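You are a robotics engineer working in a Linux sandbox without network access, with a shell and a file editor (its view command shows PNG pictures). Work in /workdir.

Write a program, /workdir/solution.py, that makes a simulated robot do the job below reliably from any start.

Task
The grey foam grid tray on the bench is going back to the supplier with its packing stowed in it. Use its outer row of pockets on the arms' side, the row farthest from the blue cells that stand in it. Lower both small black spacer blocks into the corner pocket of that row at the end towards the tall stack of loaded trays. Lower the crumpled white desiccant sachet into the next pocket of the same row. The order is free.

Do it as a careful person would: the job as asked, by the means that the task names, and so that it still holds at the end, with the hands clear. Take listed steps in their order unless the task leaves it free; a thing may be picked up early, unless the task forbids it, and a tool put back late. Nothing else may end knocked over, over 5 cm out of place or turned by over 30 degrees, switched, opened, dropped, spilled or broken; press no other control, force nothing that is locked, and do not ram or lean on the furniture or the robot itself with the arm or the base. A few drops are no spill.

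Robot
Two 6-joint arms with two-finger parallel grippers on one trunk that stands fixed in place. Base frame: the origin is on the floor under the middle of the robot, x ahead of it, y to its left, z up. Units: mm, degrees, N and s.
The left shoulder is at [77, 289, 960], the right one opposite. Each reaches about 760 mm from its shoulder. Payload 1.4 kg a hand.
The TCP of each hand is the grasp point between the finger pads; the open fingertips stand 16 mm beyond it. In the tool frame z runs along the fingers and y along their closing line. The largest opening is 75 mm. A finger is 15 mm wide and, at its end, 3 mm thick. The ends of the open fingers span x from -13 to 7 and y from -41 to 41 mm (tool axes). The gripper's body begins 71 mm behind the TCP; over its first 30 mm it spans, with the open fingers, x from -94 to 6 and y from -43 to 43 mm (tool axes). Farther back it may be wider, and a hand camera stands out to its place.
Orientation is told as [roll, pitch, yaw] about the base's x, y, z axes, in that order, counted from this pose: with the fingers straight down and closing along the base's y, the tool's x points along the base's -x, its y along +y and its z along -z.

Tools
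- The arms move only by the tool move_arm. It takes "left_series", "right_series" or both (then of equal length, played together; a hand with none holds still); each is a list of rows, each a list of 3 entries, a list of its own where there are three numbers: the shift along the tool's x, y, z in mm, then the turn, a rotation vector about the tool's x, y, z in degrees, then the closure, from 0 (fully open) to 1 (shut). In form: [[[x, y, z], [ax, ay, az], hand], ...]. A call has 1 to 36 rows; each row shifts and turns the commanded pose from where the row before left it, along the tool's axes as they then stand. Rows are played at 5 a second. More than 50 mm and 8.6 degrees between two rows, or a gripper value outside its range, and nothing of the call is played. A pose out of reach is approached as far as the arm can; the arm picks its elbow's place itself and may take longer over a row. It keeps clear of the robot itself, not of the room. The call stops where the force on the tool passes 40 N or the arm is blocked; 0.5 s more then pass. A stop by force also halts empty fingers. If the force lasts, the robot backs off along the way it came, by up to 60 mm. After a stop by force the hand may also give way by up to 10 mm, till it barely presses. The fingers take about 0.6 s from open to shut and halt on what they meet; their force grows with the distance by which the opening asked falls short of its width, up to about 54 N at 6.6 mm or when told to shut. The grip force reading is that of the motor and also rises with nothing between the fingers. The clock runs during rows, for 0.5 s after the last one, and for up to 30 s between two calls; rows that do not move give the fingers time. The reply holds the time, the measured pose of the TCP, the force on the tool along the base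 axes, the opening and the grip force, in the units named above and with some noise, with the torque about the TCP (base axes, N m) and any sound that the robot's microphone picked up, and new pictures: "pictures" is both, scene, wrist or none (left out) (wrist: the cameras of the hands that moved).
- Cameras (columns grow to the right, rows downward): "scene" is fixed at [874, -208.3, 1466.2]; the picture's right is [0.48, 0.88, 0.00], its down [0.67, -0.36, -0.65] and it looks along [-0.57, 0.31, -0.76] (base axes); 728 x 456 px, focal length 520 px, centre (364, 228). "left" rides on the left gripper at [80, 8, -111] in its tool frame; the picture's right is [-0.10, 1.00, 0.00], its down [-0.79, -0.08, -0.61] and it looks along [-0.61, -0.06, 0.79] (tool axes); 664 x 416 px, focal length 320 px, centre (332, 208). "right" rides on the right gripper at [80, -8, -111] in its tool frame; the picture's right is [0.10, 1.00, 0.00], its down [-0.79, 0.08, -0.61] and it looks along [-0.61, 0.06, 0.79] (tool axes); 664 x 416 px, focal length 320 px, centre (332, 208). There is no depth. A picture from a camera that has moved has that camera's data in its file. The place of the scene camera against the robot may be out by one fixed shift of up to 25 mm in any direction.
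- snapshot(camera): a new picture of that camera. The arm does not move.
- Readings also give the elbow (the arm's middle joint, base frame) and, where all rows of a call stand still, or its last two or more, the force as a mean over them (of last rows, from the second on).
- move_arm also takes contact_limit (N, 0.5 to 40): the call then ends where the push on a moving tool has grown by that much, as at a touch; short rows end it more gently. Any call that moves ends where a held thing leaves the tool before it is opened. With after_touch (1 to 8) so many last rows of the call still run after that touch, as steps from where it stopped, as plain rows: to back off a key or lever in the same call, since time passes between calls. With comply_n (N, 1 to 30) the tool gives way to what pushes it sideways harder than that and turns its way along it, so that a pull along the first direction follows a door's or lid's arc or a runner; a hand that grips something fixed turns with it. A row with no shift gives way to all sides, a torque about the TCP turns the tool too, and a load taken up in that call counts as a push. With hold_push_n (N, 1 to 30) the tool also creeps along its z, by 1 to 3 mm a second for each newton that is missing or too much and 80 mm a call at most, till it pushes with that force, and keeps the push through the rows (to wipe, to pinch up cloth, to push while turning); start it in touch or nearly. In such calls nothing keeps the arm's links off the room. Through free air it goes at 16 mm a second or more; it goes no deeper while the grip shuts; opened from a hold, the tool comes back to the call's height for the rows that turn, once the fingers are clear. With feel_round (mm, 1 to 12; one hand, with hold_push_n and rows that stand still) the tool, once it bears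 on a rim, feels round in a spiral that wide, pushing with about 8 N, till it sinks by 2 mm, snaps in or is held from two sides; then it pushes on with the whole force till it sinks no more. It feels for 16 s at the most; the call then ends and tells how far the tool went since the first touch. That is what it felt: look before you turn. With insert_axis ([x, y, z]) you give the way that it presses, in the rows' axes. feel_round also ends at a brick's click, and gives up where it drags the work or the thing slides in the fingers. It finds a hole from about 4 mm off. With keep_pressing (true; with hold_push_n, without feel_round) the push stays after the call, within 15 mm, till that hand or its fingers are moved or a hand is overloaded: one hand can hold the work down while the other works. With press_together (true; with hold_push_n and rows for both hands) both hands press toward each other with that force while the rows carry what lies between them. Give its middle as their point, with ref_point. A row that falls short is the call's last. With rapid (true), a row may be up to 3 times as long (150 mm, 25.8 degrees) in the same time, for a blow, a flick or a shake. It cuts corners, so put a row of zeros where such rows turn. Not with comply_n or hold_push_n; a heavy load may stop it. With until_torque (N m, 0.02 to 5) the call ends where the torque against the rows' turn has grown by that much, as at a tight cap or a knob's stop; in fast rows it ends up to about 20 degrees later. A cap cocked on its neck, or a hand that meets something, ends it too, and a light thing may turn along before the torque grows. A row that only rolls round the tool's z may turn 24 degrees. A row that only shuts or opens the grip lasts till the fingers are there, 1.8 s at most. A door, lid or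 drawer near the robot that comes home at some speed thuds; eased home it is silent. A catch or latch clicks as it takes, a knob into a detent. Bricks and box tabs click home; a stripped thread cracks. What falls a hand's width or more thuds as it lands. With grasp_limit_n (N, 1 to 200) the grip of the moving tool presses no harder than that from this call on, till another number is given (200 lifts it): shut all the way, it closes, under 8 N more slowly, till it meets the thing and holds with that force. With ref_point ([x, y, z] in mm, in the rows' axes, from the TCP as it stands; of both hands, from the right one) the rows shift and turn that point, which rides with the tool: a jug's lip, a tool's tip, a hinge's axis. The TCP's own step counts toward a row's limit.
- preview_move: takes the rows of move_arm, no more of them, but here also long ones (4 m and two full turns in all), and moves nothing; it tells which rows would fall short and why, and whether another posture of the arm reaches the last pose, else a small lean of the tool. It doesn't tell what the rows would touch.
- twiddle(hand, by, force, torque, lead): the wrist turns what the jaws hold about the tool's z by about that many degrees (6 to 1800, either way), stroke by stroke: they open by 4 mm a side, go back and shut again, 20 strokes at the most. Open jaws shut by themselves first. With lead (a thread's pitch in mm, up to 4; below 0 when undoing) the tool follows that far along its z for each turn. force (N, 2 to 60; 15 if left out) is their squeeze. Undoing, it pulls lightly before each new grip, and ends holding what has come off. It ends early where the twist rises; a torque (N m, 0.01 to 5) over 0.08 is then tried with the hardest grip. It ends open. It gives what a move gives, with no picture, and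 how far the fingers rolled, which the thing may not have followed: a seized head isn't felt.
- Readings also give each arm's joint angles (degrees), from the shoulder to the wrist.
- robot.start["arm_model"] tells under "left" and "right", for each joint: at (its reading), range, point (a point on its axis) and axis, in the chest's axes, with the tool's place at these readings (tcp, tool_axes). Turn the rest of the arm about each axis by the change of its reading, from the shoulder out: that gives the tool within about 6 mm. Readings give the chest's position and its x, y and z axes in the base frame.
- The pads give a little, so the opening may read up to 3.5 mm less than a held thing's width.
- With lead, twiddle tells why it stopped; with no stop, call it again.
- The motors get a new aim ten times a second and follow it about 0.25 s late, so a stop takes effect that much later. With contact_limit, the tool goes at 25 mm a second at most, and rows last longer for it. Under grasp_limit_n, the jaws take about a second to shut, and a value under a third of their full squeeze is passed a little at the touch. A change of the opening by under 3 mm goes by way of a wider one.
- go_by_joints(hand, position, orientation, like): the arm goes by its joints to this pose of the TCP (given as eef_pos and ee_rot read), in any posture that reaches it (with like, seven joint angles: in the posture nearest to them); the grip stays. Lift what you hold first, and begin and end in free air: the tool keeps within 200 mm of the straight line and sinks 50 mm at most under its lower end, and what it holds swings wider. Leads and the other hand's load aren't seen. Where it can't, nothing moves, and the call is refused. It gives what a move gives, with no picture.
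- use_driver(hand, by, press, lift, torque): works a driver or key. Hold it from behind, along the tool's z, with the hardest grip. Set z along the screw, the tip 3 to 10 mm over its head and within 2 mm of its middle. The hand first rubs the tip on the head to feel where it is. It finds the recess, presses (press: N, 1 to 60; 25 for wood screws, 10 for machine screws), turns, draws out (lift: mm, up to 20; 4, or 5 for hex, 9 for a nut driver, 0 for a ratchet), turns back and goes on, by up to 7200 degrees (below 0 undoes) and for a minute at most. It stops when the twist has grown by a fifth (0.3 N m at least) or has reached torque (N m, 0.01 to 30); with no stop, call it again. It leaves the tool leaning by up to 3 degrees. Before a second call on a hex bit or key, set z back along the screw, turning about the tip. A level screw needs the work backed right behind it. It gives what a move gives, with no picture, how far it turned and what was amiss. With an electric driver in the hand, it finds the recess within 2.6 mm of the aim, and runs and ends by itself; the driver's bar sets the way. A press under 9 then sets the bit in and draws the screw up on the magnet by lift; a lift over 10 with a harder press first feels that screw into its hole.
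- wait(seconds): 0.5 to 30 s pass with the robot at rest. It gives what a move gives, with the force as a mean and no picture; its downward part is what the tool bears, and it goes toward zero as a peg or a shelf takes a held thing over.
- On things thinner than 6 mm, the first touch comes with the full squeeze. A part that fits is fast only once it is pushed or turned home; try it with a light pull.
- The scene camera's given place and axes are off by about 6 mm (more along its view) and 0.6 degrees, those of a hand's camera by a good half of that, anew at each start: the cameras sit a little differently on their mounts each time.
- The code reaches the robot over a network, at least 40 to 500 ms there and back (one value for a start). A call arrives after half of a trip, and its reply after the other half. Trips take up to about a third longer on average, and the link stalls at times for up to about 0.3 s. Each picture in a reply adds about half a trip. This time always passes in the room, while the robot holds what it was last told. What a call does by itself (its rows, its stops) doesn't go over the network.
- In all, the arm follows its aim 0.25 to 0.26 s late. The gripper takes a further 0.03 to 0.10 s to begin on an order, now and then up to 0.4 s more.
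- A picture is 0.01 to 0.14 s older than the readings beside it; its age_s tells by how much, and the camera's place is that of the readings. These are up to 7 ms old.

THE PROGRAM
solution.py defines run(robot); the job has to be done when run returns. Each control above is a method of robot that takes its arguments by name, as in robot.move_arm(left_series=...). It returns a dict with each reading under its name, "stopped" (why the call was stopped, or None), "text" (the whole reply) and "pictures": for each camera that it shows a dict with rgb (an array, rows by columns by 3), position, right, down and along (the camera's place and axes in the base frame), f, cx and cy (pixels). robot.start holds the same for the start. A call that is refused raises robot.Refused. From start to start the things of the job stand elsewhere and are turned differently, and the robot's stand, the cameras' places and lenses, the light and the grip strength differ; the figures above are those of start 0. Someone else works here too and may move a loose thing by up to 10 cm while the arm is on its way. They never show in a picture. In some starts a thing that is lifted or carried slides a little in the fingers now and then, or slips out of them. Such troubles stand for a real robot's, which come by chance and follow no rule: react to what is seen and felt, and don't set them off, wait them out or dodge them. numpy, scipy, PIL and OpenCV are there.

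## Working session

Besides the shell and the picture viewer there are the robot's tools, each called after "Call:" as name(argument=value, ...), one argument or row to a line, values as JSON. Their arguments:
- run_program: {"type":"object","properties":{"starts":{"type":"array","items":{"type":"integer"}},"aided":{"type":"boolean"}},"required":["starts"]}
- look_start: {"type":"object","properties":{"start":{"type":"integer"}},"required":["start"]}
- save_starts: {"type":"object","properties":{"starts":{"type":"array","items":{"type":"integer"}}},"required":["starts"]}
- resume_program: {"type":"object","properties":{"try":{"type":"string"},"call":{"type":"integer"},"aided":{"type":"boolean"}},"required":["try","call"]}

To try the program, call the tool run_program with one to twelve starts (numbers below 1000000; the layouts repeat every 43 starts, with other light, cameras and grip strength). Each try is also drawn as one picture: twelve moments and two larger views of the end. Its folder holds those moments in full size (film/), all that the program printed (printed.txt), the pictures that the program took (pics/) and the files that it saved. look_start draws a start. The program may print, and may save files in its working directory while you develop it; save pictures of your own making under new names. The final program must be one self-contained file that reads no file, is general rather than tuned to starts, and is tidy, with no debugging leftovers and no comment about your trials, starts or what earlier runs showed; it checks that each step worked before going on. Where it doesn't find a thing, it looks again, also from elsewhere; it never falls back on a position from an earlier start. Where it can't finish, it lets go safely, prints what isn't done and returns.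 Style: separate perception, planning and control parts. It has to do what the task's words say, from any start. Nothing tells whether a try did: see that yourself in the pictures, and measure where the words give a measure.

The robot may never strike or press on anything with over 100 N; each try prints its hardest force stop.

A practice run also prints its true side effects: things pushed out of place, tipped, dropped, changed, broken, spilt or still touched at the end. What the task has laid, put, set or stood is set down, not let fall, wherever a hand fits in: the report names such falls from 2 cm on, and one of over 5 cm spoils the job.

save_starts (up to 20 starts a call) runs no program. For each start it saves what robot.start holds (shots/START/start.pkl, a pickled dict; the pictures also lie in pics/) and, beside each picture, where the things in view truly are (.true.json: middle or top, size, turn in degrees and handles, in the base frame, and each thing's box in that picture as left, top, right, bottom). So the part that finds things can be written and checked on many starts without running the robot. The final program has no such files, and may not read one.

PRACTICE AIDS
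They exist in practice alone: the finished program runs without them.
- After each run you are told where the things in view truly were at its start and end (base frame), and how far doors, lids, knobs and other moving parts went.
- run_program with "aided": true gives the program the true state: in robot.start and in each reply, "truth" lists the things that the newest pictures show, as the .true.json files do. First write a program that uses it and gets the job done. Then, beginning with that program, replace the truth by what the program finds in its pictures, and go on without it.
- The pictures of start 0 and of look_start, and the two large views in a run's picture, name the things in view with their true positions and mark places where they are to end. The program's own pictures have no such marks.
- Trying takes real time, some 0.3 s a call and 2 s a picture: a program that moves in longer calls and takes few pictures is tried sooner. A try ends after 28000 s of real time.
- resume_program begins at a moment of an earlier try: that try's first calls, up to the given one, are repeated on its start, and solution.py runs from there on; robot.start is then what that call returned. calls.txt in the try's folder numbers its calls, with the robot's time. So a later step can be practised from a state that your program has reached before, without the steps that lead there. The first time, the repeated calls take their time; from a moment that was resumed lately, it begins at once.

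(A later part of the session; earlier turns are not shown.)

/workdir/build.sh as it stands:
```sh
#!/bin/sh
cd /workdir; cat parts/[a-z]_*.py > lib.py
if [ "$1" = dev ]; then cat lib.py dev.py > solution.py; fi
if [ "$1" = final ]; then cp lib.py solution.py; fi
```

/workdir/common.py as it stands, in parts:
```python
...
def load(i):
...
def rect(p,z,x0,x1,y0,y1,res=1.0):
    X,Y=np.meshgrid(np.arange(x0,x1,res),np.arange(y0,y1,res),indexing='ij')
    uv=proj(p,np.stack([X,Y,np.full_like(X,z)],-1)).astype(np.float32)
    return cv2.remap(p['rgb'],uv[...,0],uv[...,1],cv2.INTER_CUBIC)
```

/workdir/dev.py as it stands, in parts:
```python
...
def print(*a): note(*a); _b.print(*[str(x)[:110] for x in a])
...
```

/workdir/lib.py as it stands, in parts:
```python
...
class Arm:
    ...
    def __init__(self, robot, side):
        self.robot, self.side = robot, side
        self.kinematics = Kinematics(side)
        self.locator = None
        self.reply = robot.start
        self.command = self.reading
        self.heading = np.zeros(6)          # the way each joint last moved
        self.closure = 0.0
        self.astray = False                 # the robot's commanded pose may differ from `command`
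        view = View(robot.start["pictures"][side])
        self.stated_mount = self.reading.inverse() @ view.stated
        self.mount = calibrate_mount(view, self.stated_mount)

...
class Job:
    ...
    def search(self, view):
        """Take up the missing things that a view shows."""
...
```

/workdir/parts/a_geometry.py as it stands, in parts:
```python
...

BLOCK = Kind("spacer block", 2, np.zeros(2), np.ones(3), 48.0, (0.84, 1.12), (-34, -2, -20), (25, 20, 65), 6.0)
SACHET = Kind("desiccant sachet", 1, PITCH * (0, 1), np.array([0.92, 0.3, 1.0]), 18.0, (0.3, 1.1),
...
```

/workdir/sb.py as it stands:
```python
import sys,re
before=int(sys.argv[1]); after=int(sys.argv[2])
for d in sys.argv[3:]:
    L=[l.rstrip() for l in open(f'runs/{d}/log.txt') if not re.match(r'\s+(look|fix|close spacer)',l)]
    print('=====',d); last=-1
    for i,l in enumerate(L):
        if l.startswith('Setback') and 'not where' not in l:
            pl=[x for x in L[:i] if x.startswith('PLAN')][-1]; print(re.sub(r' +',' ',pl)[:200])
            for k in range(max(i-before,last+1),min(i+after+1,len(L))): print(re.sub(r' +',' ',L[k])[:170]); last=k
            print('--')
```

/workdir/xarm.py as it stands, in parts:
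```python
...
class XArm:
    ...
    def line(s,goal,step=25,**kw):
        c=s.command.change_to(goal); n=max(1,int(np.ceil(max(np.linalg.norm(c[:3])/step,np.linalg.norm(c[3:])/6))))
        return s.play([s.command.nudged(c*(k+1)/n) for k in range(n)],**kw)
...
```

Call:
run_program(
  starts=[0,2,4,6,22,23,24,25,26,27,28,29],
  aided=true,
)

```text
start 0: the program ran to its end; ended at 319 s after 189 calls; force stops 0; side effects: none; picture: runs/017_start0/film.png
truly, at the start (base frame, mm): spacer block middle [437.0, -132.0, 713.0], turned -174.0 degrees; front row eighth pocket top [483.0, 35.0, 744.0], turned -90.0 degrees; spacer block middle [543.0, -148.0, 713.0], turned -160.0 degrees; desiccant sachet middle [642.0, -31.0, 827.0], turned -90.0 degrees; front row seventh pocket top [483.0, 160.0, 744.0], turned -90.0 degrees
truly, at the end (base frame, mm): spacer block middle [445.0, 37.0, 757.0], turned -90.0 degrees; front row eighth pocket top [483.0, 35.0, 744.0], turned -90.0 degrees; spacer block middle [528.0, 41.0, 757.0], turned -91.0 degrees; desiccant sachet middle [488.0, 154.0, 792.0], turned -90.0 degrees
Setback: stopped in row 3 (right hand): the held thing left the tool; the commanded pose is now the measured one
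Setback: the spacer block is not where it was
Setback: the spacer block is not where it was
All stowed.
cpu 27 looks 34

start 2: the program ran to its end; ended at 241 s after 121 calls; force stops 0; side effects: none; picture: runs/017_start2/film.png
truly, at the start (base frame, mm): spacer block middle [523.0, -108.0, 713.0], turned 85.0 degrees; front row eighth pocket top [516.0, 13.0, 744.0], turned -90.0 degrees; spacer block middle [628.0, -123.0, 713.0], turned -101.0 degrees; desiccant sachet middle [675.0, -53.0, 827.0], turned -90.0 degrees; front row seventh pocket top [516.0, 138.0, 744.0], turned -90.0 degrees
truly, at the end (base frame, mm): spacer block middle [477.0, 13.0, 757.0], turned 89.0 degrees; front row eighth pocket top [516.0, 13.0, 744.0], turned -90.0 degrees; spacer block middle [557.0, 16.0, 757.0], turned -87.0 degrees; desiccant sachet middle [516.0, 138.0, 792.0], turned -90.0 degrees; front row seventh pocket top [516.0, 138.0, 744.0], turned -90.0 degrees
All stowed.
cpu 14 looks 20

start 4: the program ran to its end; ended at 204 s after 121 calls; force stops 0; side effects: none; picture: runs/017_start4/film.png
truly, at the start (base frame, mm): spacer block middle [342.0, -137.0, 713.0], turned -122.0 degrees; front row eighth pocket top [433.0, 114.0, 744.0], turned -90.0 degrees; spacer block middle [501.0, -64.0, 713.0], turned -132.0 degrees; desiccant sachet middle [592.0, 48.0, 827.0], turned -90.0 degrees; front row seventh pocket top [433.0, 239.0, 744.0], turned -90.0 degrees
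truly, at the end (base frame, mm): spacer block middle [474.0, 115.0, 757.0], turned -90.0 degrees; front row eighth pocket top [433.0, 114.0, 744.0], turned -90.0 degrees; spacer block middle [394.0, 117.0, 757.0], turned -91.0 degrees; desiccant sachet middle [436.0, 240.0, 792.0], turned -82.0 degrees; front row seventh pocket top [433.0, 239.0, 744.0], turned -90.0 degrees
All stowed.
cpu 14 looks 21

start 6: the program ran to its end; ended at 198 s after 115 calls; force stops 0; side effects: none; picture: runs/017_start6/film.png
truly, at the start (base frame, mm): spacer block middle [435.0, -110.0, 713.0], turned 112.0 degrees; front row eighth pocket top [533.0, 174.0, 744.0], turned -90.0 degrees; spacer block middle [594.0, -54.0, 713.0], turned 28.0 degrees; desiccant sachet middle [692.0, 107.0, 827.0], turned -90.0 degrees; front row seventh pocket top [533.0, 298.0, 744.0], turned -90.0 degrees
truly, at the end (base frame, mm): spacer block middle [573.0, 175.0, 757.0], turned 91.0 degrees; front row eighth pocket top [533.0, 174.0, 744.0], turned -90.0 degrees; spacer block middle [495.0, 175.0, 757.0], turned 89.0 degrees; desiccant sachet middle [530.0, 298.0, 792.0], turned -90.0 degrees; front row seventh pocket top [533.0, 298.0, 744.0], turned -90.0 degrees
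All stowed.
cpu 15 looks 19

start 22: the program ran to its end; ended at 254 s after 125 calls; force stops 0; side effects: none; picture: runs/017_start22/film.png
truly, at the start (base frame, mm): spacer block middle [471.0, -123.0, 713.0], turned -1.0 degrees; front row eighth pocket top [532.0, 13.0, 744.0], turned -90.0 degrees; spacer block middle [566.0, -127.0, 713.0], turned -135.0 degrees; desiccant sachet middle [691.0, -53.0, 827.0], turned -90.0 degrees; front row seventh pocket top [532.0, 138.0, 744.0], turned -90.0 degrees
truly, at the end (base frame, mm): spacer block middle [574.0, 19.0, 757.0], turned -87.0 degrees; front row eighth pocket top [532.0, 13.0, 744.0], turned -90.0 degrees; spacer block middle [490.0, 15.0, 757.0], turned -91.0 degrees; desiccant sachet middle [525.0, 139.0, 792.0], turned -88.0 degrees; front row seventh pocket top [532.0, 138.0, 744.0], turned -90.0 degrees
All stowed.
cpu 15 looks 21

start 23: the program ran to its end; ended at 206 s after 118 calls; force stops 0; side effects: none; picture: runs/017_start23/film.png
truly, at the start (base frame, mm): spacer block middle [451.0, -191.0, 713.0], turned -86.0 degrees; front row eighth pocket top [533.0, 100.0, 744.0], turned -90.0 degrees; spacer block middle [554.0, -90.0, 713.0], turned 112.0 degrees; desiccant sachet middle [692.0, 34.0, 827.0], turned -90.0 degrees; front row seventh pocket top [533.0, 225.0, 744.0], turned -90.0 degrees
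truly, at the end (base frame, mm): spacer block middle [583.0, 101.0, 757.0], turned -87.0 degrees; front row eighth pocket top [533.0, 100.0, 744.0], turned -90.0 degrees; spacer block middle [498.0, 108.0, 757.0], turned 88.0 degrees; desiccant sachet middle [526.0, 232.0, 792.0], turned -89.0 degrees; front row seventh pocket top [533.0, 225.0, 744.0], turned -90.0 degrees
All stowed.
cpu 15 looks 19

start 24: the program ran to its end; ended at 336 s after 159 calls; force stops 0; side effects: none; picture: runs/017_start24/film.png
truly, at the start (base frame, mm): spacer block middle [416.0, -83.0, 713.0], turned 17.0 degrees; front row eighth pocket top [453.0, 63.0, 744.0], turned -90.0 degrees; spacer block middle [558.0, -80.0, 713.0], turned -84.0 degrees; desiccant sachet middle [612.0, -3.0, 827.0], turned -90.0 degrees; front row seventh pocket top [453.0, 188.0, 744.0], turned -90.0 degrees
truly, at the end (base frame, mm): spacer block middle [494.0, 66.0, 757.0], turned -89.0 degrees; front row eighth pocket top [453.0, 64.0, 744.0], turned -90.0 degrees; spacer block middle [413.0, 65.0, 757.0], turned -90.0 degrees; desiccant sachet middle [458.0, 190.0, 792.0], turned -90.0 degrees; front row seventh pocket top [453.0, 188.0, 744.0], turned -90.0 degrees
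Setback: the spacer block is not where it was
Setback: stopped in row 2 (right hand): the held thing left the tool; the commanded pose is now the measured one
All stowed.
cpu 22 looks 27

start 25: the program ran to its end; ended at 280 s after 149 calls; force stops 0; side effects: none; picture: runs/017_start25/film.png
truly, at the start (base frame, mm): spacer block middle [368.0, -57.0, 713.0], turned -56.0 degrees; front row eighth pocket top [433.0, 239.0, 744.0], turned -90.0 degrees; spacer block middle [463.0, -41.0, 713.0], turned 126.0 degrees; desiccant sachet middle [592.0, 173.0, 827.0], turned -90.0 degrees; front row seventh pocket top [433.0, 364.0, 744.0], turned -90.0 degrees
truly, at the end (base frame, mm): spacer block middle [476.0, 240.0, 757.0], turned -89.0 degrees; front row eighth pocket top [433.0, 239.0, 744.0], turned -90.0 degrees; spacer block middle [395.0, 242.0, 757.0], turned 93.0 degrees; desiccant sachet middle [440.0, 369.0, 792.0], turned -90.0 degrees; front row seventh pocket top [433.0, 364.0, 744.0], turned -90.0 degrees
Setback: the spacer block is not where it was
All stowed.
cpu 18 looks 29

start 26: the program ran to its end; ended at 224 s after 121 calls; force stops 0; side effects: none; picture: runs/017_start26/film.png
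truly, at the start (base frame, mm): spacer block middle [447.0, -178.0, 713.0], turned -32.0 degrees; front row eighth pocket top [592.0, -37.0, 744.0], turned -90.0 degrees; spacer block middle [573.0, -181.0, 713.0], turned -119.0 degrees; desiccant sachet middle [751.0, -103.0, 827.0], turned -90.0 degrees; front row seventh pocket top [592.0, 88.0, 744.0], turned -90.0 degrees
truly, at the end (base frame, mm): spacer block middle [637.0, -32.0, 757.0], turned -93.0 degrees; front row eighth pocket top [592.0, -37.0, 744.0], turned -90.0 degrees; spacer block middle [554.0, -35.0, 757.0], turned -90.0 degrees; desiccant sachet middle [583.0, 87.0, 792.0], turned -93.0 degrees
All stowed.
cpu 13 looks 21

start 27: the program ran to its end; ended at 266 s after 145 calls; force stops 0; side effects: none; picture: runs/017_start27/film.png
truly, at the start (base frame, mm): spacer block middle [559.0, -168.0, 713.0], turned 99.0 degrees; front row eighth pocket top [604.0, -37.0, 744.0], turned -90.0 degrees; spacer block middle [675.0, -172.0, 713.0], turned 88.0 degrees; desiccant sachet middle [763.0, -103.0, 827.0], turned -90.0 degrees; front row seventh pocket top [604.0, 88.0, 744.0], turned -90.0 degrees
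truly, at the end (base frame, mm): spacer block middle [646.0, -34.0, 757.0], turned 89.0 degrees; front row eighth pocket top [604.0, -37.0, 744.0], turned -90.0 degrees; spacer block middle [564.0, -37.0, 757.0], turned 89.0 degrees; desiccant sachet middle [595.0, 84.0, 792.0], turned -91.0 degrees
Setback: the spacer block is not where it was
All stowed.
cpu 16 looks 25

start 28: the program ran to its end; ended at 393 s after 192 calls; force stops 0; side effects: spacer on the floor; spacer was dropped, not set down; picture: runs/017_start28/film.png
truly, at the start (base frame, mm): spacer block middle [479.0, -67.0, 713.0], turned 78.0 degrees; front row eighth pocket top [531.0, 63.0, 744.0], turned -90.0 degrees; spacer block middle [588.0, -90.0, 713.0], turned -90.0 degrees; desiccant sachet middle [690.0, -3.0, 827.0], turned -90.0 degrees; front row seventh pocket top [531.0, 188.0, 744.0], turned -90.0 degrees
truly, at the end (base frame, mm): front row eighth pocket top [531.0, 64.0, 744.0], turned -90.0 degrees; spacer block middle [575.0, 74.0, 757.0], turned -97.0 degrees; desiccant sachet middle [535.0, 189.0, 792.0], turned -90.0 degrees
Setback: stopped in row 5 (right hand): the held thing left the tool; the commanded pose is now the measured one
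Setback: the spacer block is not where it was
Not stowed: 1 of 2 spacer block
cpu 64 looks 52

start 29: the program ran to its end; ended at 213 s after 121 calls; force stops 0; side effects: none; picture: runs/017_start29/film.png
truly, at the start (base frame, mm): spacer block middle [333.0, -36.0, 713.0], turned 126.0 degrees; front row eighth pocket top [433.0, 108.0, 744.0], turned -90.0 degrees; spacer block middle [489.0, -97.0, 713.0], turned 89.0 degrees; desiccant sachet middle [592.0, 42.0, 827.0], turned -90.0 degrees; front row seventh pocket top [433.0, 233.0, 744.0], turned -90.0 degrees
truly, at the end (base frame, mm): spacer block middle [394.0, 111.0, 757.0], turned 87.0 degrees; front row eighth pocket top [433.0, 108.0, 744.0], turned -90.0 degrees; spacer block middle [481.0, 109.0, 757.0], turned 91.0 degrees; desiccant sachet middle [431.0, 237.0, 792.0], turned -89.0 degrees; front row seventh pocket top [433.0, 233.0, 744.0], turned -90.0 degrees
All stowed.
cpu 14 looks 19
```

```bash
cd /workdir && python3 sb.py 10 12 017_start28 017_start0 017_start24
```

```text
===== 017_start28
PLAN ('right', 'spacer [ -55.7 -131. -82.7] yaw -12 up 1.0 half [17.5 13.5] q 0.00', 8.1, -54.0) [ 4. 11. 18. 3. 13. 7. 2. -3. 0. -41. 3. -2. 8. 5. 2.] 1.0s
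 travel l to [-302.8 385.2 233. ] arch (0,) miss [1.2 1.6 3. ] op 75.1 t 156.0
 travel r to [ -91. -153.1 121.9] arch (0,) miss [-0.5 0.5 -3.1] op 75.1 t 160.0
 slide r to [ -90.5 -153.6 45. ] miss [ 0.6 -0.2 -0.5 0.2 -0.1 0.1] lag [0.8 2.4 4.1] F [-0.9 -0.1 2.2] op 50.8 t 165.0
 refind spacer [ -55.5 -131.3 -83.6] yaw -12 up 1.0 half [17.5 13.5] q 0.92 moved [ 0.2 -0.3 -0.9]
 slide r to [ -65.9 -141.5 -30.4] miss [ 0.1 0.6 0.6 0.2 -0. 0.1] lag [-3.2 0.7 2.9] F [-3.1 -1.6 1.1] op 50.8 t 173.2
 slide r to [ -62. -138.4 -46.9] miss [ 1.4 -0.4 -0.4 0.3 -0.1 0.1] lag [-1.9 0.9 2.6] F [-2.5 -1.1 1.2] op 50.8 t 174.9
 slide r to [ -52.8 -133.7 -75. ] miss [-0.1 0.7 -0.4 0.1 0.2 0.3] lag [-3.3 1.3 2. ] F [-6.7 -3.6 3. ] op 50.8 t 178.2
 shut 36.7 43.2
 STOP stopped in row 5 (right hand): the held thing left the tool; the commanded pose is now the measured one F [-0.1, -1.0, 0.0] op 0.0 at [ -48.8 -130.1 25.8]
 SOUND [('heard', 'thud, thud')]
Setback: stopped in row 5 (right hand): the held thing left the tool; the commanded pose is now the measured one
 slide r to [ -50.9 -130.7 52.8] miss [ 0.7 -0.3 -1.3 -0.3 0.3 -0.1] lag [ -2.3 -2.3 -10.5] F [-0.4 -1.1 -2.3] op 0.0 t 188.6
 travel r to [-116.1 -137.2 148.9] arch (0,) miss [-0.2 -0.2 -1.5] op 74.8 t 191.2
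 found ['spacer [ -92. -189.7 -84.5] yaw 0 up 1.0 half [17.5 13.5] q 0.51'] 1.7s
 travel r to [-167.4 -221.1 201.8] arch (0,) miss [-0.4 0.5 2.2] op 74.8 t 195.0
 found ['spacer [-133. -213.1 -84.5] yaw 0 up 1.0 half [17.5 13.5] q 0.57'] 2.1s
 travel r to [-297.3 -503.9 230.9] arch (0,) miss [ 1.1 -1.1 2.5] op 74.8 t 200.3
 found ['spacer [-189.1 -196.8 -84.6] yaw -4 up 1.0 half [17.5 13.5] q 0.63'] 2.3s
 travel r to [-199.8 -200.9 59.8] arch (0,) miss [-1.4 0.5 -0.6] op 74.8 t 206.3
 refind NONE spacer [-189.1 -196.8 -84.6] yaw -4 up 1.0 half [17.5 13.5] q 0.63 moved None
 travel r to [ -76.2 -107.6 216. ] arch (0,) miss [-0.9 -1. -4.7] op 74.8 t 209.3
 found ['spacer [126.6 117.9 13.1] yaw -1 up 1.0 half [17.5 13.5] q 0.64'] 2.0s
 travel r to [-299.4 -501.2 229.7] arch (0,) miss [-0.8 1.8 1.4] op 74.8 t 215.7
--
===== 017_start0
PLAN ('right', 'spacer [ -50. -169.3 -82.1] yaw 96 up 1.0 half [17.5 13.5] q 0.00', 2.2, -54.0) [-1. 12. 27. -1. -0. 12. 5. 4. 0. 38. -0. -1. 4. 0. 2.] 2.8s
PLAN ('right', 'spacer [ -50. -169.3 -82.1] yaw 96 up 1.0 half [17.5 13.5] q 0.00', 2.2, -54.0) [-1. 12. 27. -1. -0. 12. 5. 4. 0. 38. -0. -1. 4. 0. 2.] 2.8s
 travel l to [-254.3 412.9 231.6] arch (0,) miss [ 0.6 -0.8 2.2] op 74.7 t 83.7
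 travel r to [ -45.9 -219.3 120.4] arch (0,) miss [ 0.6 -0.9 -4.6] op 75.0 t 89.1
 slide r to [ -46.5 -218.5 45. ] miss [ 0.2 0.8 -1.6 0.2 0.3 -0.1] lag [ 2.3 -0.9 4.9] F [1.4 0.1 0.5] op 59.0 t 94.9
 refind spacer [ -45.9 -171.4 -83.5] yaw 96 up 1.0 half [17.5 13.5] q 1.00 moved [ 4.1 -2.1 -1.4]
 slide r to [ -44.6 -189.6 -29.9] miss [-2. -0.1 -1.4 -0.2 0.2 0. ] lag [0.2 0.4 4.4] F [-0.9 -1.3 1.7] op 59.0 t 102.9
 slide r to [ -46.1 -183. -44.2] miss [ 1.5 0.5 0.9 0. -0.4 0.1] lag [1.9 0.9 5.5] F [ 0.7 -0.8 1.2] op 59.0 t 104.6
 slide r to [ -46.9 -171.4 -71.8] miss [-1. -0.3 -1.3 -0. 0.2 0. ] lag [-1. -1.7 2.9] F [-4.5 -1.6 1.3] op 59.0 t 107.8
 shut 34.4 46.8
 STOP stopped in row 3 (right hand): the held thing left the tool; the commanded pose is now the measured one F [0.1, -0.5, 0.3] op 0.0 at [ -44.8 -146.3 26.7]
Setback: stopped in row 3 (right hand): the held thing left the tool; the commanded pose is now the measured one
 slide r to [ -47.3 -141.5 51.9] miss [-0.6 -0.3 -0.8 -0.1 0.2 -0. ] lag [-3.9 -2.1 -9.4] F [-1.8 -1. -2.6] op 0.0 t 118.8
 travel r to [-129.6 -149.4 183.7] arch (0,) miss [-0.2 -1.1 -2.5] op 75.0 t 124.7
 found ['spacer [ -69.8 -158.6 -83.8] yaw -68 up 1.0 half [17.5 13.5] q 1.00'] 1.6s
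 travel r to [ -88.1 -155.8 87.8] arch (0,) miss [-0.5 2.5 -3.7] op 75.0 t 128.4
 refind spacer [ -70.7 -157.6 -82.7] yaw -68 up 1.0 half [17.5 13.5] q 0.99 moved [-0.9 0.9 1.1]
PLAN ('left', 'spacer [ -70.7 -157.6 -82.7] yaw -68 up 1.0 half [17.5 13.5] q 0.00', 3.9, -54.0) [-10. 14. 14. -1. 4. 10. -8. -1. 0. 37. -2. 3. 3. -3. 5.] 2.1s
 travel r to [-250.7 -478.7 232.6] arch (0,) miss [-1.1 0.5 2.5] op 75.0 t 134.2
 STOCK left
 travel l to [ -96.8 -107.9 121.4] arch (0,) miss [ 0.5 0.1 -3.6] op 74.7 t 140.6
 slide l to [ -97.3 -108.1 45. ] miss [ 0. 0.7 0.8 -0.4 -0.6 0.4] lag [-2.3 -1.4 -1.6] F [ 2. -3. -0.2] op 55.7 t 145.6
 refind NONE spacer [ -70.7 -157.6 -82.7] yaw -68 up 1.0 half [17.5 13.5] q 0.00 moved None
 close NONE spacer [ -70.7 -157.6 -82.7] yaw -68 up 1.0 half [17.5 13.5] q 0.00 moved None
--
===== 017_start24
PLAN ('right', 'spacer [ 102.6 -145.1 -84. ] yaw 6 up 1.0 half [17.5 13.5] q 0.00', 2.8, -54.0) [-9. 11. 34. 0. 2. 10. 3. 4. 0. 38. 0. -0. -4. 1. 2.] 1.7s
 travel l to [-225.3 383.5 230.1] arch (0,) miss [-1.7 -1. 0.6] op 75.0 t 119.8
 STOCK right
 travel r to [ 20.6 -155.6 122.5] arch (0,) miss [ 1.2 2.2 -2.6] op 75.0 t 126.3
 slide r to [ 19.4 -157.7 45. ] miss [-0.7 0.4 -0.7 0. 0.2 0. ] lag [1.7 1.3 6.9] F [ 0.9 -0.2 2. ] op 55.9 t 132.7
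 refind spacer [ 99.9 -145.2 -84.1] yaw 6 up 1.0 half [17.5 13.5] q 1.00 moved [-2.7 -0.1 -0. ]
 slide r to [ 66.7 -150.1 -35.5] miss [-0.4 -0.6 -0.7 0. -0.2 -0.3] lag [-4. 0.2 2.5] F [-5.5 -2.6 1.8] op 55.9 t 143.7
 slide r to [ 73.6 -151.1 -49.2] miss [ 0.7 -0.3 1. -0.1 -0.1 0.1] lag [-3.2 -0. 3.7] F [-6.5 -2.8 2.8] op 55.9 t 146.2
 slide r to [ 89.4 -148.7 -74.6] miss [ 1.5 -0. 1.1 0.2 0. 0. ] lag [-0.9 1.2 4.5] F [-4.2 -2. 2.3] op 55.9 t 150.1
 shut 34.7 44.2
 STOP stopped in row 2 (right hand): the held thing left the tool; the commanded pose is now the measured one F [-0.9, 0.3, -0.7] op 0.0 at [ 84.2 -137.9 -11.5]
Setback: stopped in row 2 (right hand): the held thing left the tool; the commanded pose is now the measured one
 slide r to [ 79. -123.9 52. ] miss [-1.3 0.1 -0.7 0.1 -0. 0.2] lag [ -2.4 -2.2 -10.4] F [-1.1 -1.5 -2. ] op 0.0 t 162.2
 travel r to [ -21.1 -141.3 178.9] arch (0,) miss [-2.2 0.7 -1.2] op 75.0 t 165.2
 found ['spacer [ 81.5 -155. -84. ] yaw -29 up 1.0 half [17.5 13.5] q 0.95'] 1.7s
 travel r to [ 35.6 -155.9 87.1] arch (0,) miss [ 0.3 0.8 -0.3] op 75.0 t 170.0
 refind spacer [ 81.1 -155.2 -83.4] yaw -29 up 1.0 half [17.5 13.5] q 0.95 moved [-0.4 -0.2 0.6]
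PLAN ('right', 'spacer [ -40.7 -147.3 -82.7] yaw 107 up 1.0 half [17.5 13.5] q 0.00', 2.5, -54.0) [-1. 12. 27. -0. -0. 11. -2. 11. 0. 40. -0. -1. 4. 0. 3.] 1.5s
 travel r to [ -23. -212.5 124.6] arch (0,) miss [-2. -1.1 -0.5] op 75.0 t 178.4
 slide r to [ -21. -211.4 45. ] miss [ 0.8 1.1 -0.2 0.1 -0.2 0.1] lag [ 3.2 -0.4 6.3] F [ 1.2 -1.1 1.8] op 57.6 t 185.3
 refind spacer [ -35.6 -148.6 -83.6] yaw 107 up 1.0 half [17.5 13.5] q 0.88 moved [ 5.1 -1.4 -1. ]
 slide r to [ -28.7 -170.9 -32.4] miss [-1.6 -1.1 -1. 0.1 0.5 0.2] lag [ 2. -0.9 4.3] F [-6.7 -3. 1.1] op 57.6 t 195.9
 slide r to [ -32. -162.4 -47.2] miss [-0.2 0.3 -0.6 0.1 -0.3 -0.1] lag [3.5 2. 6. ] F [-0.2 0. 1.2] op 57.6 t 199.9
 slide r to [ -36.4 -148.2 -73.2] miss [-0.7 -0.2 -0.5 -0.1 -0.1 -0.1] lag [3.4 1.6 5.3] F [0.4 0.3 2.3] op 57.6 t 203.8
--
```

View /workdir/runs/017_start28/film.png

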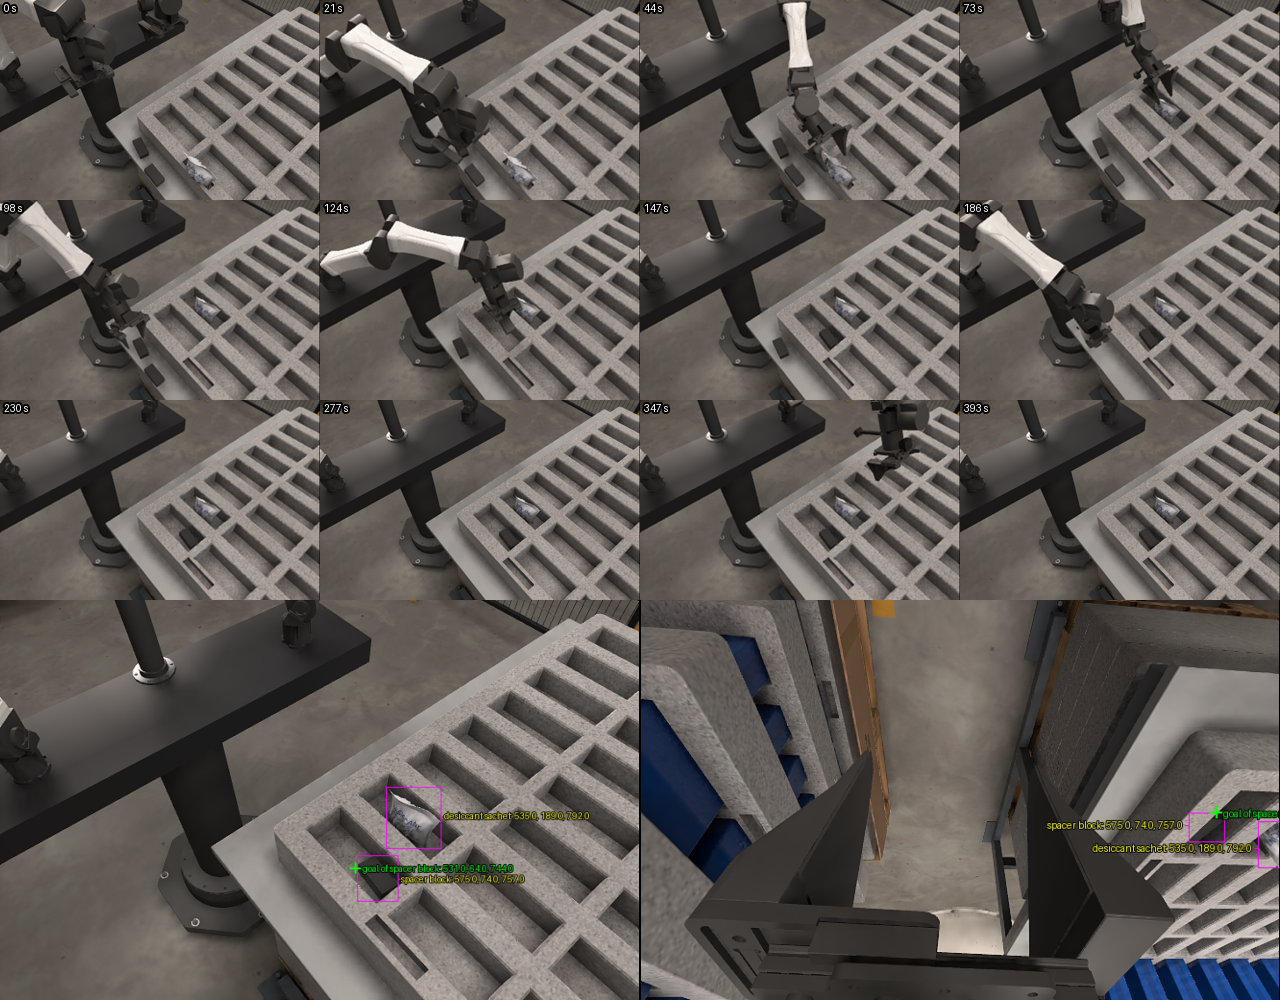

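```bash
cd /workdir && cat > slips.py <<'EOF'
import glob,re
for f in sorted(glob.glob('runs/*/log.txt')):
    L=[re.sub(r' +',' ',l.strip()) for l in open(f)]
    for i,l in enumerate(L):
        if l.startswith('STOP') and 'left the tool' in l or l.startswith('Setback') and 'no longer' in l:
            pl=[x for x in L[:i] if x.startswith('PLAN')][-1]; sh=[x for x in L[:i] if x.startswith('shut')][-1]
            nxt=[x for x in L[i:] if x.startswith('PLAN')]
            print(f[5:-8],sh,'|',l[l.find(' at '):],'|',[x for x in L[i:i+3] if 'SOUND' in x])
            print('     from',re.search(r"'(spacer|desicc).*?q",pl).group(0),pl[pl.rfind(') ['):][:50])
            if nxt and 'None' not in nxt[0]: print('     then',re.search(r"'(spacer|desicc).*?q",nxt[0]).group(0))
EOF
python3 slips.py
```

```text
014_start11 shut 34.5 28.0 |  at [-205. -51.9 -40.8] | []
     from 'spacer [-193.6 -49.8 -85.3] yaw 38 up 1.0 half [17.5 13.5] q ) [-3. 14. 31. -2. -1. 11. 4. 4. 37. -0. -1. 7. 0.
     then 'spacer [-197.4 -45.6 -85.2] yaw 39 up 1.0 half [17.5 13.5] q
014_start11 shut 34.7 29.3 |  at [11.5 -1.6 65.7] | []
     from 'spacer [-64.8 -66.9 15.2] yaw -1 up 1.0 half [17.5 13.5] q ) [-15. 10. 45. -0. 0. 14. 1. 1. 38. 0. 1. -8. -0.
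     then 'spacer [ 37.2 -145.3 -83.7] yaw -7 up 1.0 half [17.5 13.5] q
016_start14 shut 35.0 29.3 |  at [ -25.8 -222. 25.9] | ["SOUND [('heard', 'thud')]"]
     from 'spacer [ -3.7 -228.9 -81.9] yaw -4 up 1.0 half [17.5 13.5] q ) [-9. 12. 25. -1. -1. 12. -1. 8. 39. -2. 2. -6. -
     then 'spacer [ 14.9 -131.7 -83. ] yaw 19 up 1.0 half [17.5 13.5] q
016_start14 shut 35.0 29.3 |  at [ -26. -221.9 26.8] | []
     from 'spacer [ -3.7 -228.9 -81.9] yaw -4 up 1.0 half [17.5 13.5] q ) [-9. 12. 25. -1. -1. 12. -1. 8. 39. -2. 2. -6. -
     then 'spacer [ 14.9 -131.7 -83. ] yaw 19 up 1.0 half [17.5 13.5] q
016_start15 shut 34.7 29.5 |  at [ 80.1 -136.7 -49.9] | []
     from 'spacer [ 103.4 -141. -83.7] yaw 5 up 1.0 half [17.5 13.5] q ) [-11. 10. 37. -1. 2. 7. 7. 11. -43. 0. 0. -6. 1.
     then 'spacer [ 93.5 -133.2 -85. ] yaw 4 up 1.0 half [17.5 13.5] q
016_start21 shut 34.4 30.5 |  at [-107.5 -224.6 -39.1] | []
     from 'spacer [-103.2 -229.2 -82.6] yaw -16 up 1.0 half [17.5 13.5] q ) [-4. 13. 13. 0. -0. 12. -1. -2. 39. -1. 0. -5. -
     then 'spacer [ -26. -229.8 -82.3] yaw -103 up 1.0 half [17.5 13.5] q
016_start21 shut 35.1 29.1 |  at [ -24.7 -219.7 -39.6] | []
     from 'spacer [ -26. -229.8 -82.3] yaw -103 up 1.0 half [17.5 13.5] q ) [-9. 12. 19. -0. 3. 10. -8. 2. 40. -1. 1. -7. -1
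     then 'spacer [-103.1 -221.4 -83.5] yaw -25 up 1.0 half [17.5 13.5] q
017_start0 shut 34.4 46.8 |  at [ -44.8 -146.3 26.7] | []
     from 'spacer [ -50. -169.3 -82.1] yaw 96 up 1.0 half [17.5 13.5] q ) [-1. 12. 27. -1. -0. 12. 5. 4. 0. 38. -0. -1. 4.
     then 'spacer [ -70.7 -157.6 -82.7] yaw -68 up 1.0 half [17.5 13.5] q
017_start24 shut 34.7 44.2 |  at [ 84.2 -137.9 -11.5] | []
     from 'spacer [ 102.6 -145.1 -84. ] yaw 6 up 1.0 half [17.5 13.5] q ) [-9. 11. 34. 0. 2. 10. 3. 4. 0. 38. 0. -0. -4. 1
     then 'spacer [ -40.7 -147.3 -82.7] yaw 107 up 1.0 half [17.5 13.5] q
017_start28 shut 36.7 43.2 |  at [ -48.8 -130.1 25.8] | ["SOUND [('heard', 'thud, thud')]"]
     from 'spacer [ -55.7 -131. -82.7] yaw -12 up 1.0 half [17.5 13.5] q ) [ 4. 11. 18. 3. 13. 7. 2. -3. 0. -41. 3. -2. 8. 
```

```bash
cd /workdir && cat sh3.py; cat common.py; python3 sh3.py 14 28 21 23 0 24 && ls v
```

```text
import cv2,sys,numpy as np
ims=[cv2.imread(f'shots/{i}/pics/000_scene.png') for i in sys.argv[1:]]
for im,i in zip(ims,sys.argv[1:]): cv2.putText(im,i,(5,30),0,1,(0,255,255),2)
cv2.imwrite('v/a.png',np.vstack([np.hstack(ims[i:i+2]) for i in range(0,len(ims),2)]))
import json,pickle,glob,numpy as np,cv2
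def load(i):
    s=pickle.load(open(f'/workdir/shots/{i}/start.pkl','rb'))
    th={}
    for c in ['scene','left','right']:
        for t in json.load(open(f'/workdir/shots/{i}/pics/000_{c}.true.json'))['things']:
            th[(t['name'],tuple(t.get('centre',t.get('top'))))]=t
    T=list(th.values())
    s['pocket']=np.array([t['top'] for t in T if 'eighth' in t['name']][0])
    s['blocks']=[t for t in T if 'block' in t['name']]
    s['sachet']=[t for t in T if 'sachet' in t['name']][0]
    return s
def proj(p,P):
    d=np.asarray(P,float)-p['position']
    z=d@p['along']
    return np.stack([p['cx']+p['f']*(d@p['right'])/z,p['cy']+p['f']*(d@p['down'])/z],-1)
def rect(p,z,x0,x1,y0,y1,res=1.0):
    X,Y=np.meshgrid(np.arange(x0,x1,res),np.arange(y0,y1,res),indexing='ij')
    uv=proj(p,np.stack([X,Y,np.full_like(X,z)],-1)).astype(np.float32)
    return cv2.remap(p['rgb'],uv[...,0],uv[...,1],cv2.INTER_CUBIC)
a.png
l1.png
p0.txt
p1.txt
r1.png
s1.png
s2.png
z.png
z2.png
```

```bash
cd /workdir && cat > t_bench.py <<'EOF'
from common import *
import sys
ims=[]
for i in sys.argv[1:]:
    s=load(int(i)); p=s['pictures']['scene']; P=s['pocket']
    im=rect(p,700,P[0]-260,P[0]+260,P[1]-420,P[1]+60,1.6)[...,::-1].copy()   # rows x, cols y
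    im=im[::-1,::-1].copy()
    for y in range(-400,60,100): cv2.line(im,(int((60-y)/1.6),0),(int((60-y)/1.6),8),(0,255,255)); cv2.putText(im,str(y),(int((60-y)/1.6)-15,20),0,.35,(0,255,255))
    cv2.putText(im,'%s %s'%(i,P[:2]),(5,315),0,.45,(0,255,255))
    ims.append(im)
cv2.imwrite('v/a.png',np.vstack([np.hstack(ims[i:i+4]) for i in range(0,len(ims),4)]))
EOF
python3 t_bench.py 14 28 21 23 0 24 4 6 25 13 11 27
```

```text
(no output)
```

View /workdir/v/a.png

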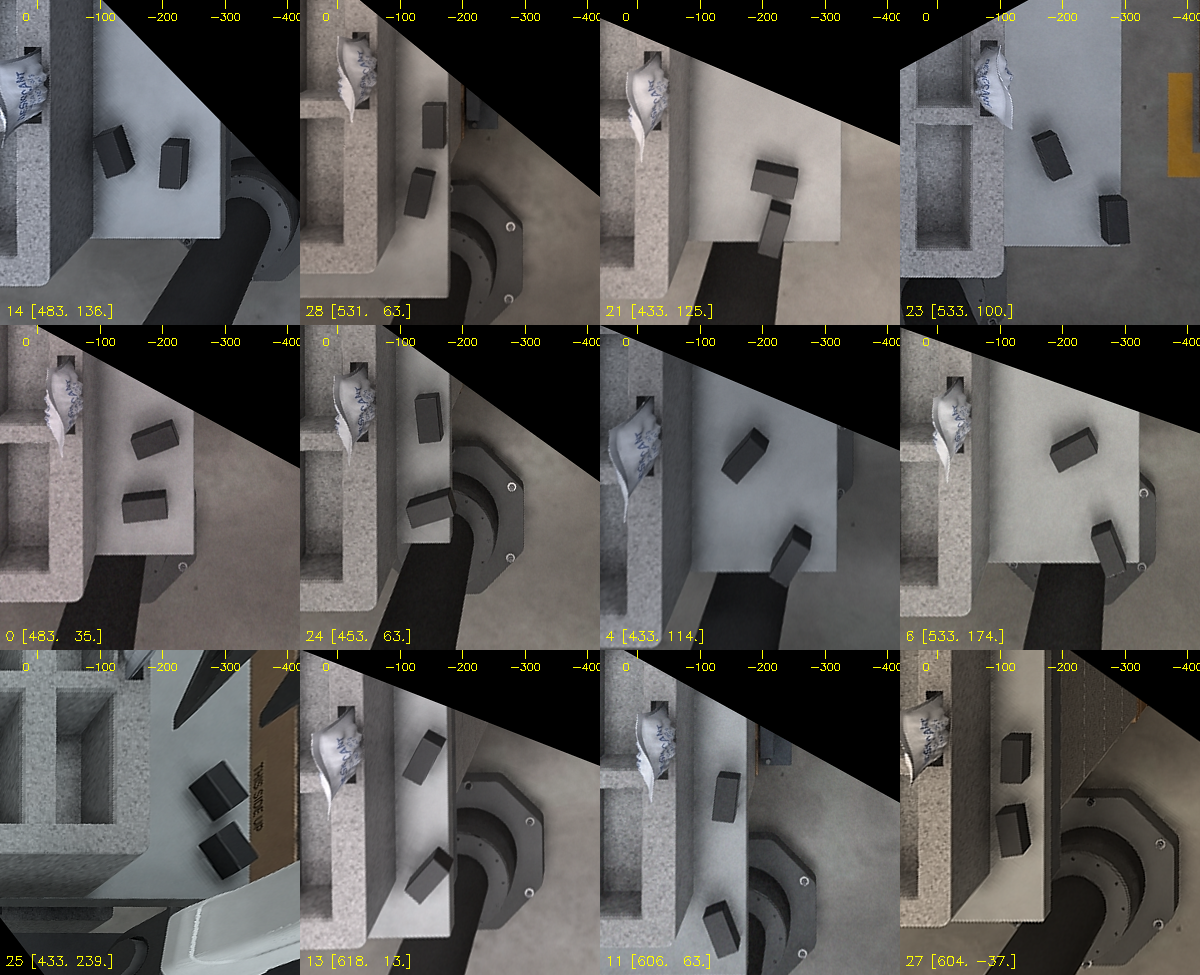

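```bash
cd /workdir && sed -i 's/np.ones(3), 48.0, (0.84, 1.12)/np.ones(3), 20.0, (0.84, 1.12)/' parts/a_geometry.py && grep -n '^BLOCK = ' parts/a_geometry.py && ./build.sh dev
```

```text
135:BLOCK = Kind("spacer block", 2, np.zeros(2), np.ones(3), 20.0, (0.84, 1.12), (-34, -2, -20), (25, 20, 65), 6.0)
```

Call:
run_program(
  starts=[30,31,32,33,34,35,36,37,38,39,40,41],
  aided=true,
)

```text
start 30: the program ran to its end; ended at 256 s after 122 calls; force stops 0; side effects: none; picture: runs/018_start30/film.png
truly, at the start (base frame, mm): spacer block middle [410.0, -112.0, 713.0], turned 99.0 degrees; front row eighth pocket top [550.0, 13.0, 744.0], turned -90.0 degrees; spacer block middle [578.0, -131.0, 713.0], turned -126.0 degrees; desiccant sachet middle [709.0, -53.0, 827.0], turned -90.0 degrees; front row seventh pocket top [550.0, 138.0, 744.0], turned -90.0 degrees
truly, at the end (base frame, mm): spacer block middle [594.0, 15.0, 757.0], turned 86.0 degrees; front row eighth pocket top [550.0, 13.0, 744.0], turned -90.0 degrees; spacer block middle [511.0, 17.0, 757.0], turned -93.0 degrees; desiccant sachet middle [539.0, 140.0, 792.0], turned -89.0 degrees; front row seventh pocket top [550.0, 138.0, 744.0], turned -90.0 degrees
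All stowed.
cpu 12 looks 20

start 31: the program ran to its end; ended at 256 s after 127 calls; force stops 0; side effects: none; picture: runs/018_start31/film.png
truly, at the start (base frame, mm): spacer block middle [416.0, -101.0, 713.0], turned 1.0 degrees; front row eighth pocket top [533.0, 144.0, 744.0], turned -90.0 degrees; spacer block middle [602.0, -109.0, 713.0], turned 77.0 degrees; desiccant sachet middle [692.0, 78.0, 827.0], turned -90.0 degrees; front row seventh pocket top [533.0, 269.0, 744.0], turned -90.0 degrees
truly, at the end (base frame, mm): spacer block middle [576.0, 146.0, 757.0], turned 91.0 degrees; front row eighth pocket top [533.0, 144.0, 744.0], turned -90.0 degrees; spacer block middle [498.0, 146.0, 757.0], turned 93.0 degrees; desiccant sachet middle [527.0, 270.0, 792.0], turned -91.0 degrees; front row seventh pocket top [533.0, 269.0, 744.0], turned -90.0 degrees
All stowed.
cpu 13 looks 22

start 32: the program ran to its end; ended at 243 s after 127 calls; force stops 0; side effects: none; picture: runs/018_start32/film.png
truly, at the start (base frame, mm): spacer block middle [478.0, -175.0, 713.0], turned -121.0 degrees; front row eighth pocket top [483.0, 37.0, 744.0], turned -90.0 degrees; spacer block middle [624.0, -119.0, 713.0], turned -15.0 degrees; desiccant sachet middle [642.0, -29.0, 827.0], turned -90.0 degrees; front row seventh pocket top [483.0, 162.0, 744.0], turned -90.0 degrees
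truly, at the end (base frame, mm): spacer block middle [525.0, 41.0, 757.0], turned -90.0 degrees; front row eighth pocket top [483.0, 37.0, 744.0], turned -90.0 degrees; spacer block middle [442.0, 39.0, 757.0], turned -89.0 degrees; desiccant sachet middle [471.0, 166.0, 792.0], turned -90.0 degrees; front row seventh pocket top [483.0, 162.0, 744.0], turned -90.0 degrees
All stowed.
cpu 12 looks 20

start 33: the program ran to its end; ended at 401 s after 192 calls; force stops 0; side effects: none; picture: runs/018_start33/film.png
truly, at the start (base frame, mm): spacer block middle [433.0, -135.0, 713.0], turned -100.0 degrees; front row eighth pocket top [533.0, 51.0, 744.0], turned -90.0 degrees; spacer block middle [527.0, -91.0, 713.0], turned -155.0 degrees; desiccant sachet middle [692.0, -15.0, 827.0], turned -90.0 degrees; front row seventh pocket top [533.0, 176.0, 744.0], turned -90.0 degrees
truly, at the end (base frame, mm): spacer block middle [577.0, 57.0, 757.0], turned -91.0 degrees; front row eighth pocket top [533.0, 52.0, 744.0], turned -90.0 degrees; spacer block middle [498.0, 54.0, 757.0], turned -90.0 degrees; desiccant sachet middle [521.0, 178.0, 792.0], turned -90.0 degrees; front row seventh pocket top [533.0, 176.0, 744.0], turned -90.0 degrees
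Setback: the spacer block is not where it was
Setback: the spacer block is not where it was
Setback: the spacer block is not where it was
All stowed.
cpu 23 looks 34

start 34: the program ran to its end; ended at 218 s after 126 calls; force stops 0; side effects: none; picture: runs/018_start34/film.png
truly, at the start (base frame, mm): spacer block middle [467.0, -134.0, 713.0], turned -122.0 degrees; front row eighth pocket top [553.0, 13.0, 744.0], turned -90.0 degrees; spacer block middle [599.0, -127.0, 713.0], turned 67.0 degrees; desiccant sachet middle [712.0, -53.0, 827.0], turned -90.0 degrees; front row seventh pocket top [553.0, 138.0, 744.0], turned -90.0 degrees
truly, at the end (base frame, mm): spacer block middle [597.0, 19.0, 757.0], turned -94.0 degrees; front row eighth pocket top [553.0, 13.0, 744.0], turned -90.0 degrees; spacer block middle [513.0, 14.0, 757.0], turned 89.0 degrees; desiccant sachet middle [542.0, 134.0, 792.0], turned -93.0 degrees; front row seventh pocket top [553.0, 138.0, 744.0], turned -90.0 degrees
All stowed.
cpu 12 looks 23

start 35: the program ran to its end; ended at 241 s after 129 calls; force stops 0; side effects: none; picture: runs/018_start35/film.png
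truly, at the start (base frame, mm): spacer block middle [401.0, -84.0, 713.0], turned -22.0 degrees; front row eighth pocket top [433.0, 101.0, 744.0], turned -90.0 degrees; spacer block middle [596.0, -60.0, 713.0], turned -89.0 degrees; desiccant sachet middle [592.0, 34.0, 827.0], turned -90.0 degrees; front row seventh pocket top [433.0, 225.0, 744.0], turned -90.0 degrees
truly, at the end (base frame, mm): spacer block middle [475.0, 102.0, 757.0], turned 90.0 degrees; front row eighth pocket top [433.0, 101.0, 744.0], turned -90.0 degrees; spacer block middle [395.0, 103.0, 757.0], turned -90.0 degrees; desiccant sachet middle [439.0, 227.0, 792.0], turned -87.0 degrees; front row seventh pocket top [433.0, 225.0, 744.0], turned -90.0 degrees
All stowed.
cpu 13 looks 21

start 36: the program ran to its end; ended at 359 s after 183 calls; force stops 0; side effects: none; picture: runs/018_start36/film.png
truly, at the start (base frame, mm): spacer block middle [520.0, -113.0, 713.0], turned -159.0 degrees; front row eighth pocket top [483.0, 140.0, 744.0], turned -90.0 degrees; spacer block middle [603.0, -87.0, 713.0], turned 8.0 degrees; desiccant sachet middle [642.0, 73.0, 827.0], turned -90.0 degrees; front row seventh pocket top [483.0, 264.0, 744.0], turned -90.0 degrees
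truly, at the end (base frame, mm): spacer block middle [522.0, 140.0, 757.0], turned 90.0 degrees; front row eighth pocket top [483.0, 140.0, 744.0], turned -90.0 degrees; spacer block middle [444.0, 142.0, 757.0], turned -89.0 degrees; desiccant sachet middle [483.0, 264.0, 792.0], turned -84.0 degrees; front row seventh pocket top [483.0, 264.0, 744.0], turned -90.0 degrees
Setback: stopped in row 1 (left hand): the held thing left the tool; the commanded pose is now the measured one
All stowed.
cpu 22 looks 29

start 37: the program ran to its end; ended at 318 s after 154 calls; force stops 0; side effects: none; picture: runs/018_start37/film.png
truly, at the start (base frame, mm): spacer block middle [404.0, -42.0, 713.0], turned -131.0 degrees; front row eighth pocket top [433.0, 104.0, 744.0], turned -90.0 degrees; spacer block middle [509.0, -43.0, 713.0], turned 21.0 degrees; desiccant sachet middle [592.0, 38.0, 827.0], turned -90.0 degrees; front row seventh pocket top [433.0, 229.0, 744.0], turned -90.0 degrees
truly, at the end (base frame, mm): spacer block middle [476.0, 105.0, 757.0], turned -90.0 degrees; front row eighth pocket top [433.0, 104.0, 744.0], turned -90.0 degrees; spacer block middle [391.0, 105.0, 757.0], turned -88.0 degrees; desiccant sachet middle [438.0, 235.0, 792.0], turned -90.0 degrees; front row seventh pocket top [433.0, 229.0, 744.0], turned -90.0 degrees
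Setback: the spacer block is not where it was
Setback: the spacer block is not where it was
All stowed.
cpu 19 looks 29

start 38: the program ran to its end; ended at 268 s after 151 calls; force stops 0; side effects: none; picture: runs/018_start38/film.png
truly, at the start (base frame, mm): spacer block middle [454.0, -123.0, 713.0], turned -170.0 degrees; front row eighth pocket top [533.0, 140.0, 744.0], turned -90.0 degrees; spacer block middle [623.0, -32.0, 713.0], turned 139.0 degrees; desiccant sachet middle [692.0, 73.0, 827.0], turned -90.0 degrees; front row seventh pocket top [533.0, 264.0, 744.0], turned -90.0 degrees
truly, at the end (base frame, mm): spacer block middle [577.0, 140.0, 757.0], turned -91.0 degrees; front row eighth pocket top [533.0, 140.0, 744.0], turned -90.0 degrees; spacer block middle [497.0, 148.0, 757.0], turned 91.0 degrees; desiccant sachet middle [525.0, 271.0, 792.0], turned -91.0 degrees; front row seventh pocket top [533.0, 264.0, 744.0], turned -90.0 degrees
Setback: the spacer block is not where it was
All stowed.
cpu 17 looks 27

start 39: the program ran to its end; ended at 317 s after 164 calls; force stops 0; side effects: none; picture: runs/018_start39/film.png
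truly, at the start (base frame, mm): spacer block middle [415.0, -4.0, 713.0], turned -2.0 degrees; front row eighth pocket top [533.0, 146.0, 744.0], turned -90.0 degrees; spacer block middle [640.0, -69.0, 713.0], turned -107.0 degrees; desiccant sachet middle [692.0, 80.0, 827.0], turned -90.0 degrees; front row seventh pocket top [533.0, 271.0, 744.0], turned -90.0 degrees
truly, at the end (base frame, mm): spacer block middle [497.0, 156.0, 757.0], turned -90.0 degrees; front row eighth pocket top [533.0, 146.0, 744.0], turned -90.0 degrees; spacer block middle [574.0, 151.0, 757.0], turned -87.0 degrees; desiccant sachet middle [529.0, 272.0, 792.0], turned -91.0 degrees; front row seventh pocket top [533.0, 271.0, 744.0], turned -90.0 degrees
Setback: the spacer block is not where it was
Setback: the grip on the spacer block was not sound
All stowed.
cpu 18 looks 28

start 40: the program ran to its end; ended at 306 s after 165 calls; force stops 0; side effects: none; picture: runs/018_start40/film.png
truly, at the start (base frame, mm): spacer block middle [491.0, 5.0, 713.0], turned -24.0 degrees; front row eighth pocket top [533.0, 144.0, 744.0], turned -90.0 degrees; spacer block middle [619.0, -25.0, 713.0], turned 157.0 degrees; desiccant sachet middle [692.0, 78.0, 827.0], turned -90.0 degrees; front row seventh pocket top [533.0, 269.0, 744.0], turned -90.0 degrees
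truly, at the end (base frame, mm): spacer block middle [498.0, 146.0, 757.0], turned -92.0 degrees; front row eighth pocket top [533.0, 144.0, 744.0], turned -90.0 degrees; spacer block middle [573.0, 145.0, 757.0], turned 90.0 degrees; desiccant sachet middle [530.0, 273.0, 792.0], turned -92.0 degrees; front row seventh pocket top [533.0, 269.0, 744.0], turned -90.0 degrees
Setback: the spacer block is not where it was
All stowed.
cpu 21 looks 30

start 41: the program ran to its end; ended at 234 s after 144 calls; force stops 0; side effects: none; picture: runs/018_start41/film.png
truly, at the start (base frame, mm): spacer block middle [404.0, 43.0, 713.0], turned 113.0 degrees; front row eighth pocket top [483.0, 174.0, 744.0], turned -90.0 degrees; spacer block middle [440.0, -66.0, 713.0], turned 11.0 degrees; desiccant sachet middle [642.0, 108.0, 827.0], turned -90.0 degrees; front row seventh pocket top [483.0, 299.0, 744.0], turned -90.0 degrees
truly, at the end (base frame, mm): spacer block middle [448.0, 174.0, 757.0], turned 89.0 degrees; front row eighth pocket top [483.0, 174.0, 744.0], turned -90.0 degrees; spacer block middle [526.0, 174.0, 757.0], turned 90.0 degrees; desiccant sachet middle [481.0, 301.0, 792.0], turned -89.0 degrees
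All stowed.
cpu 16 looks 33
```

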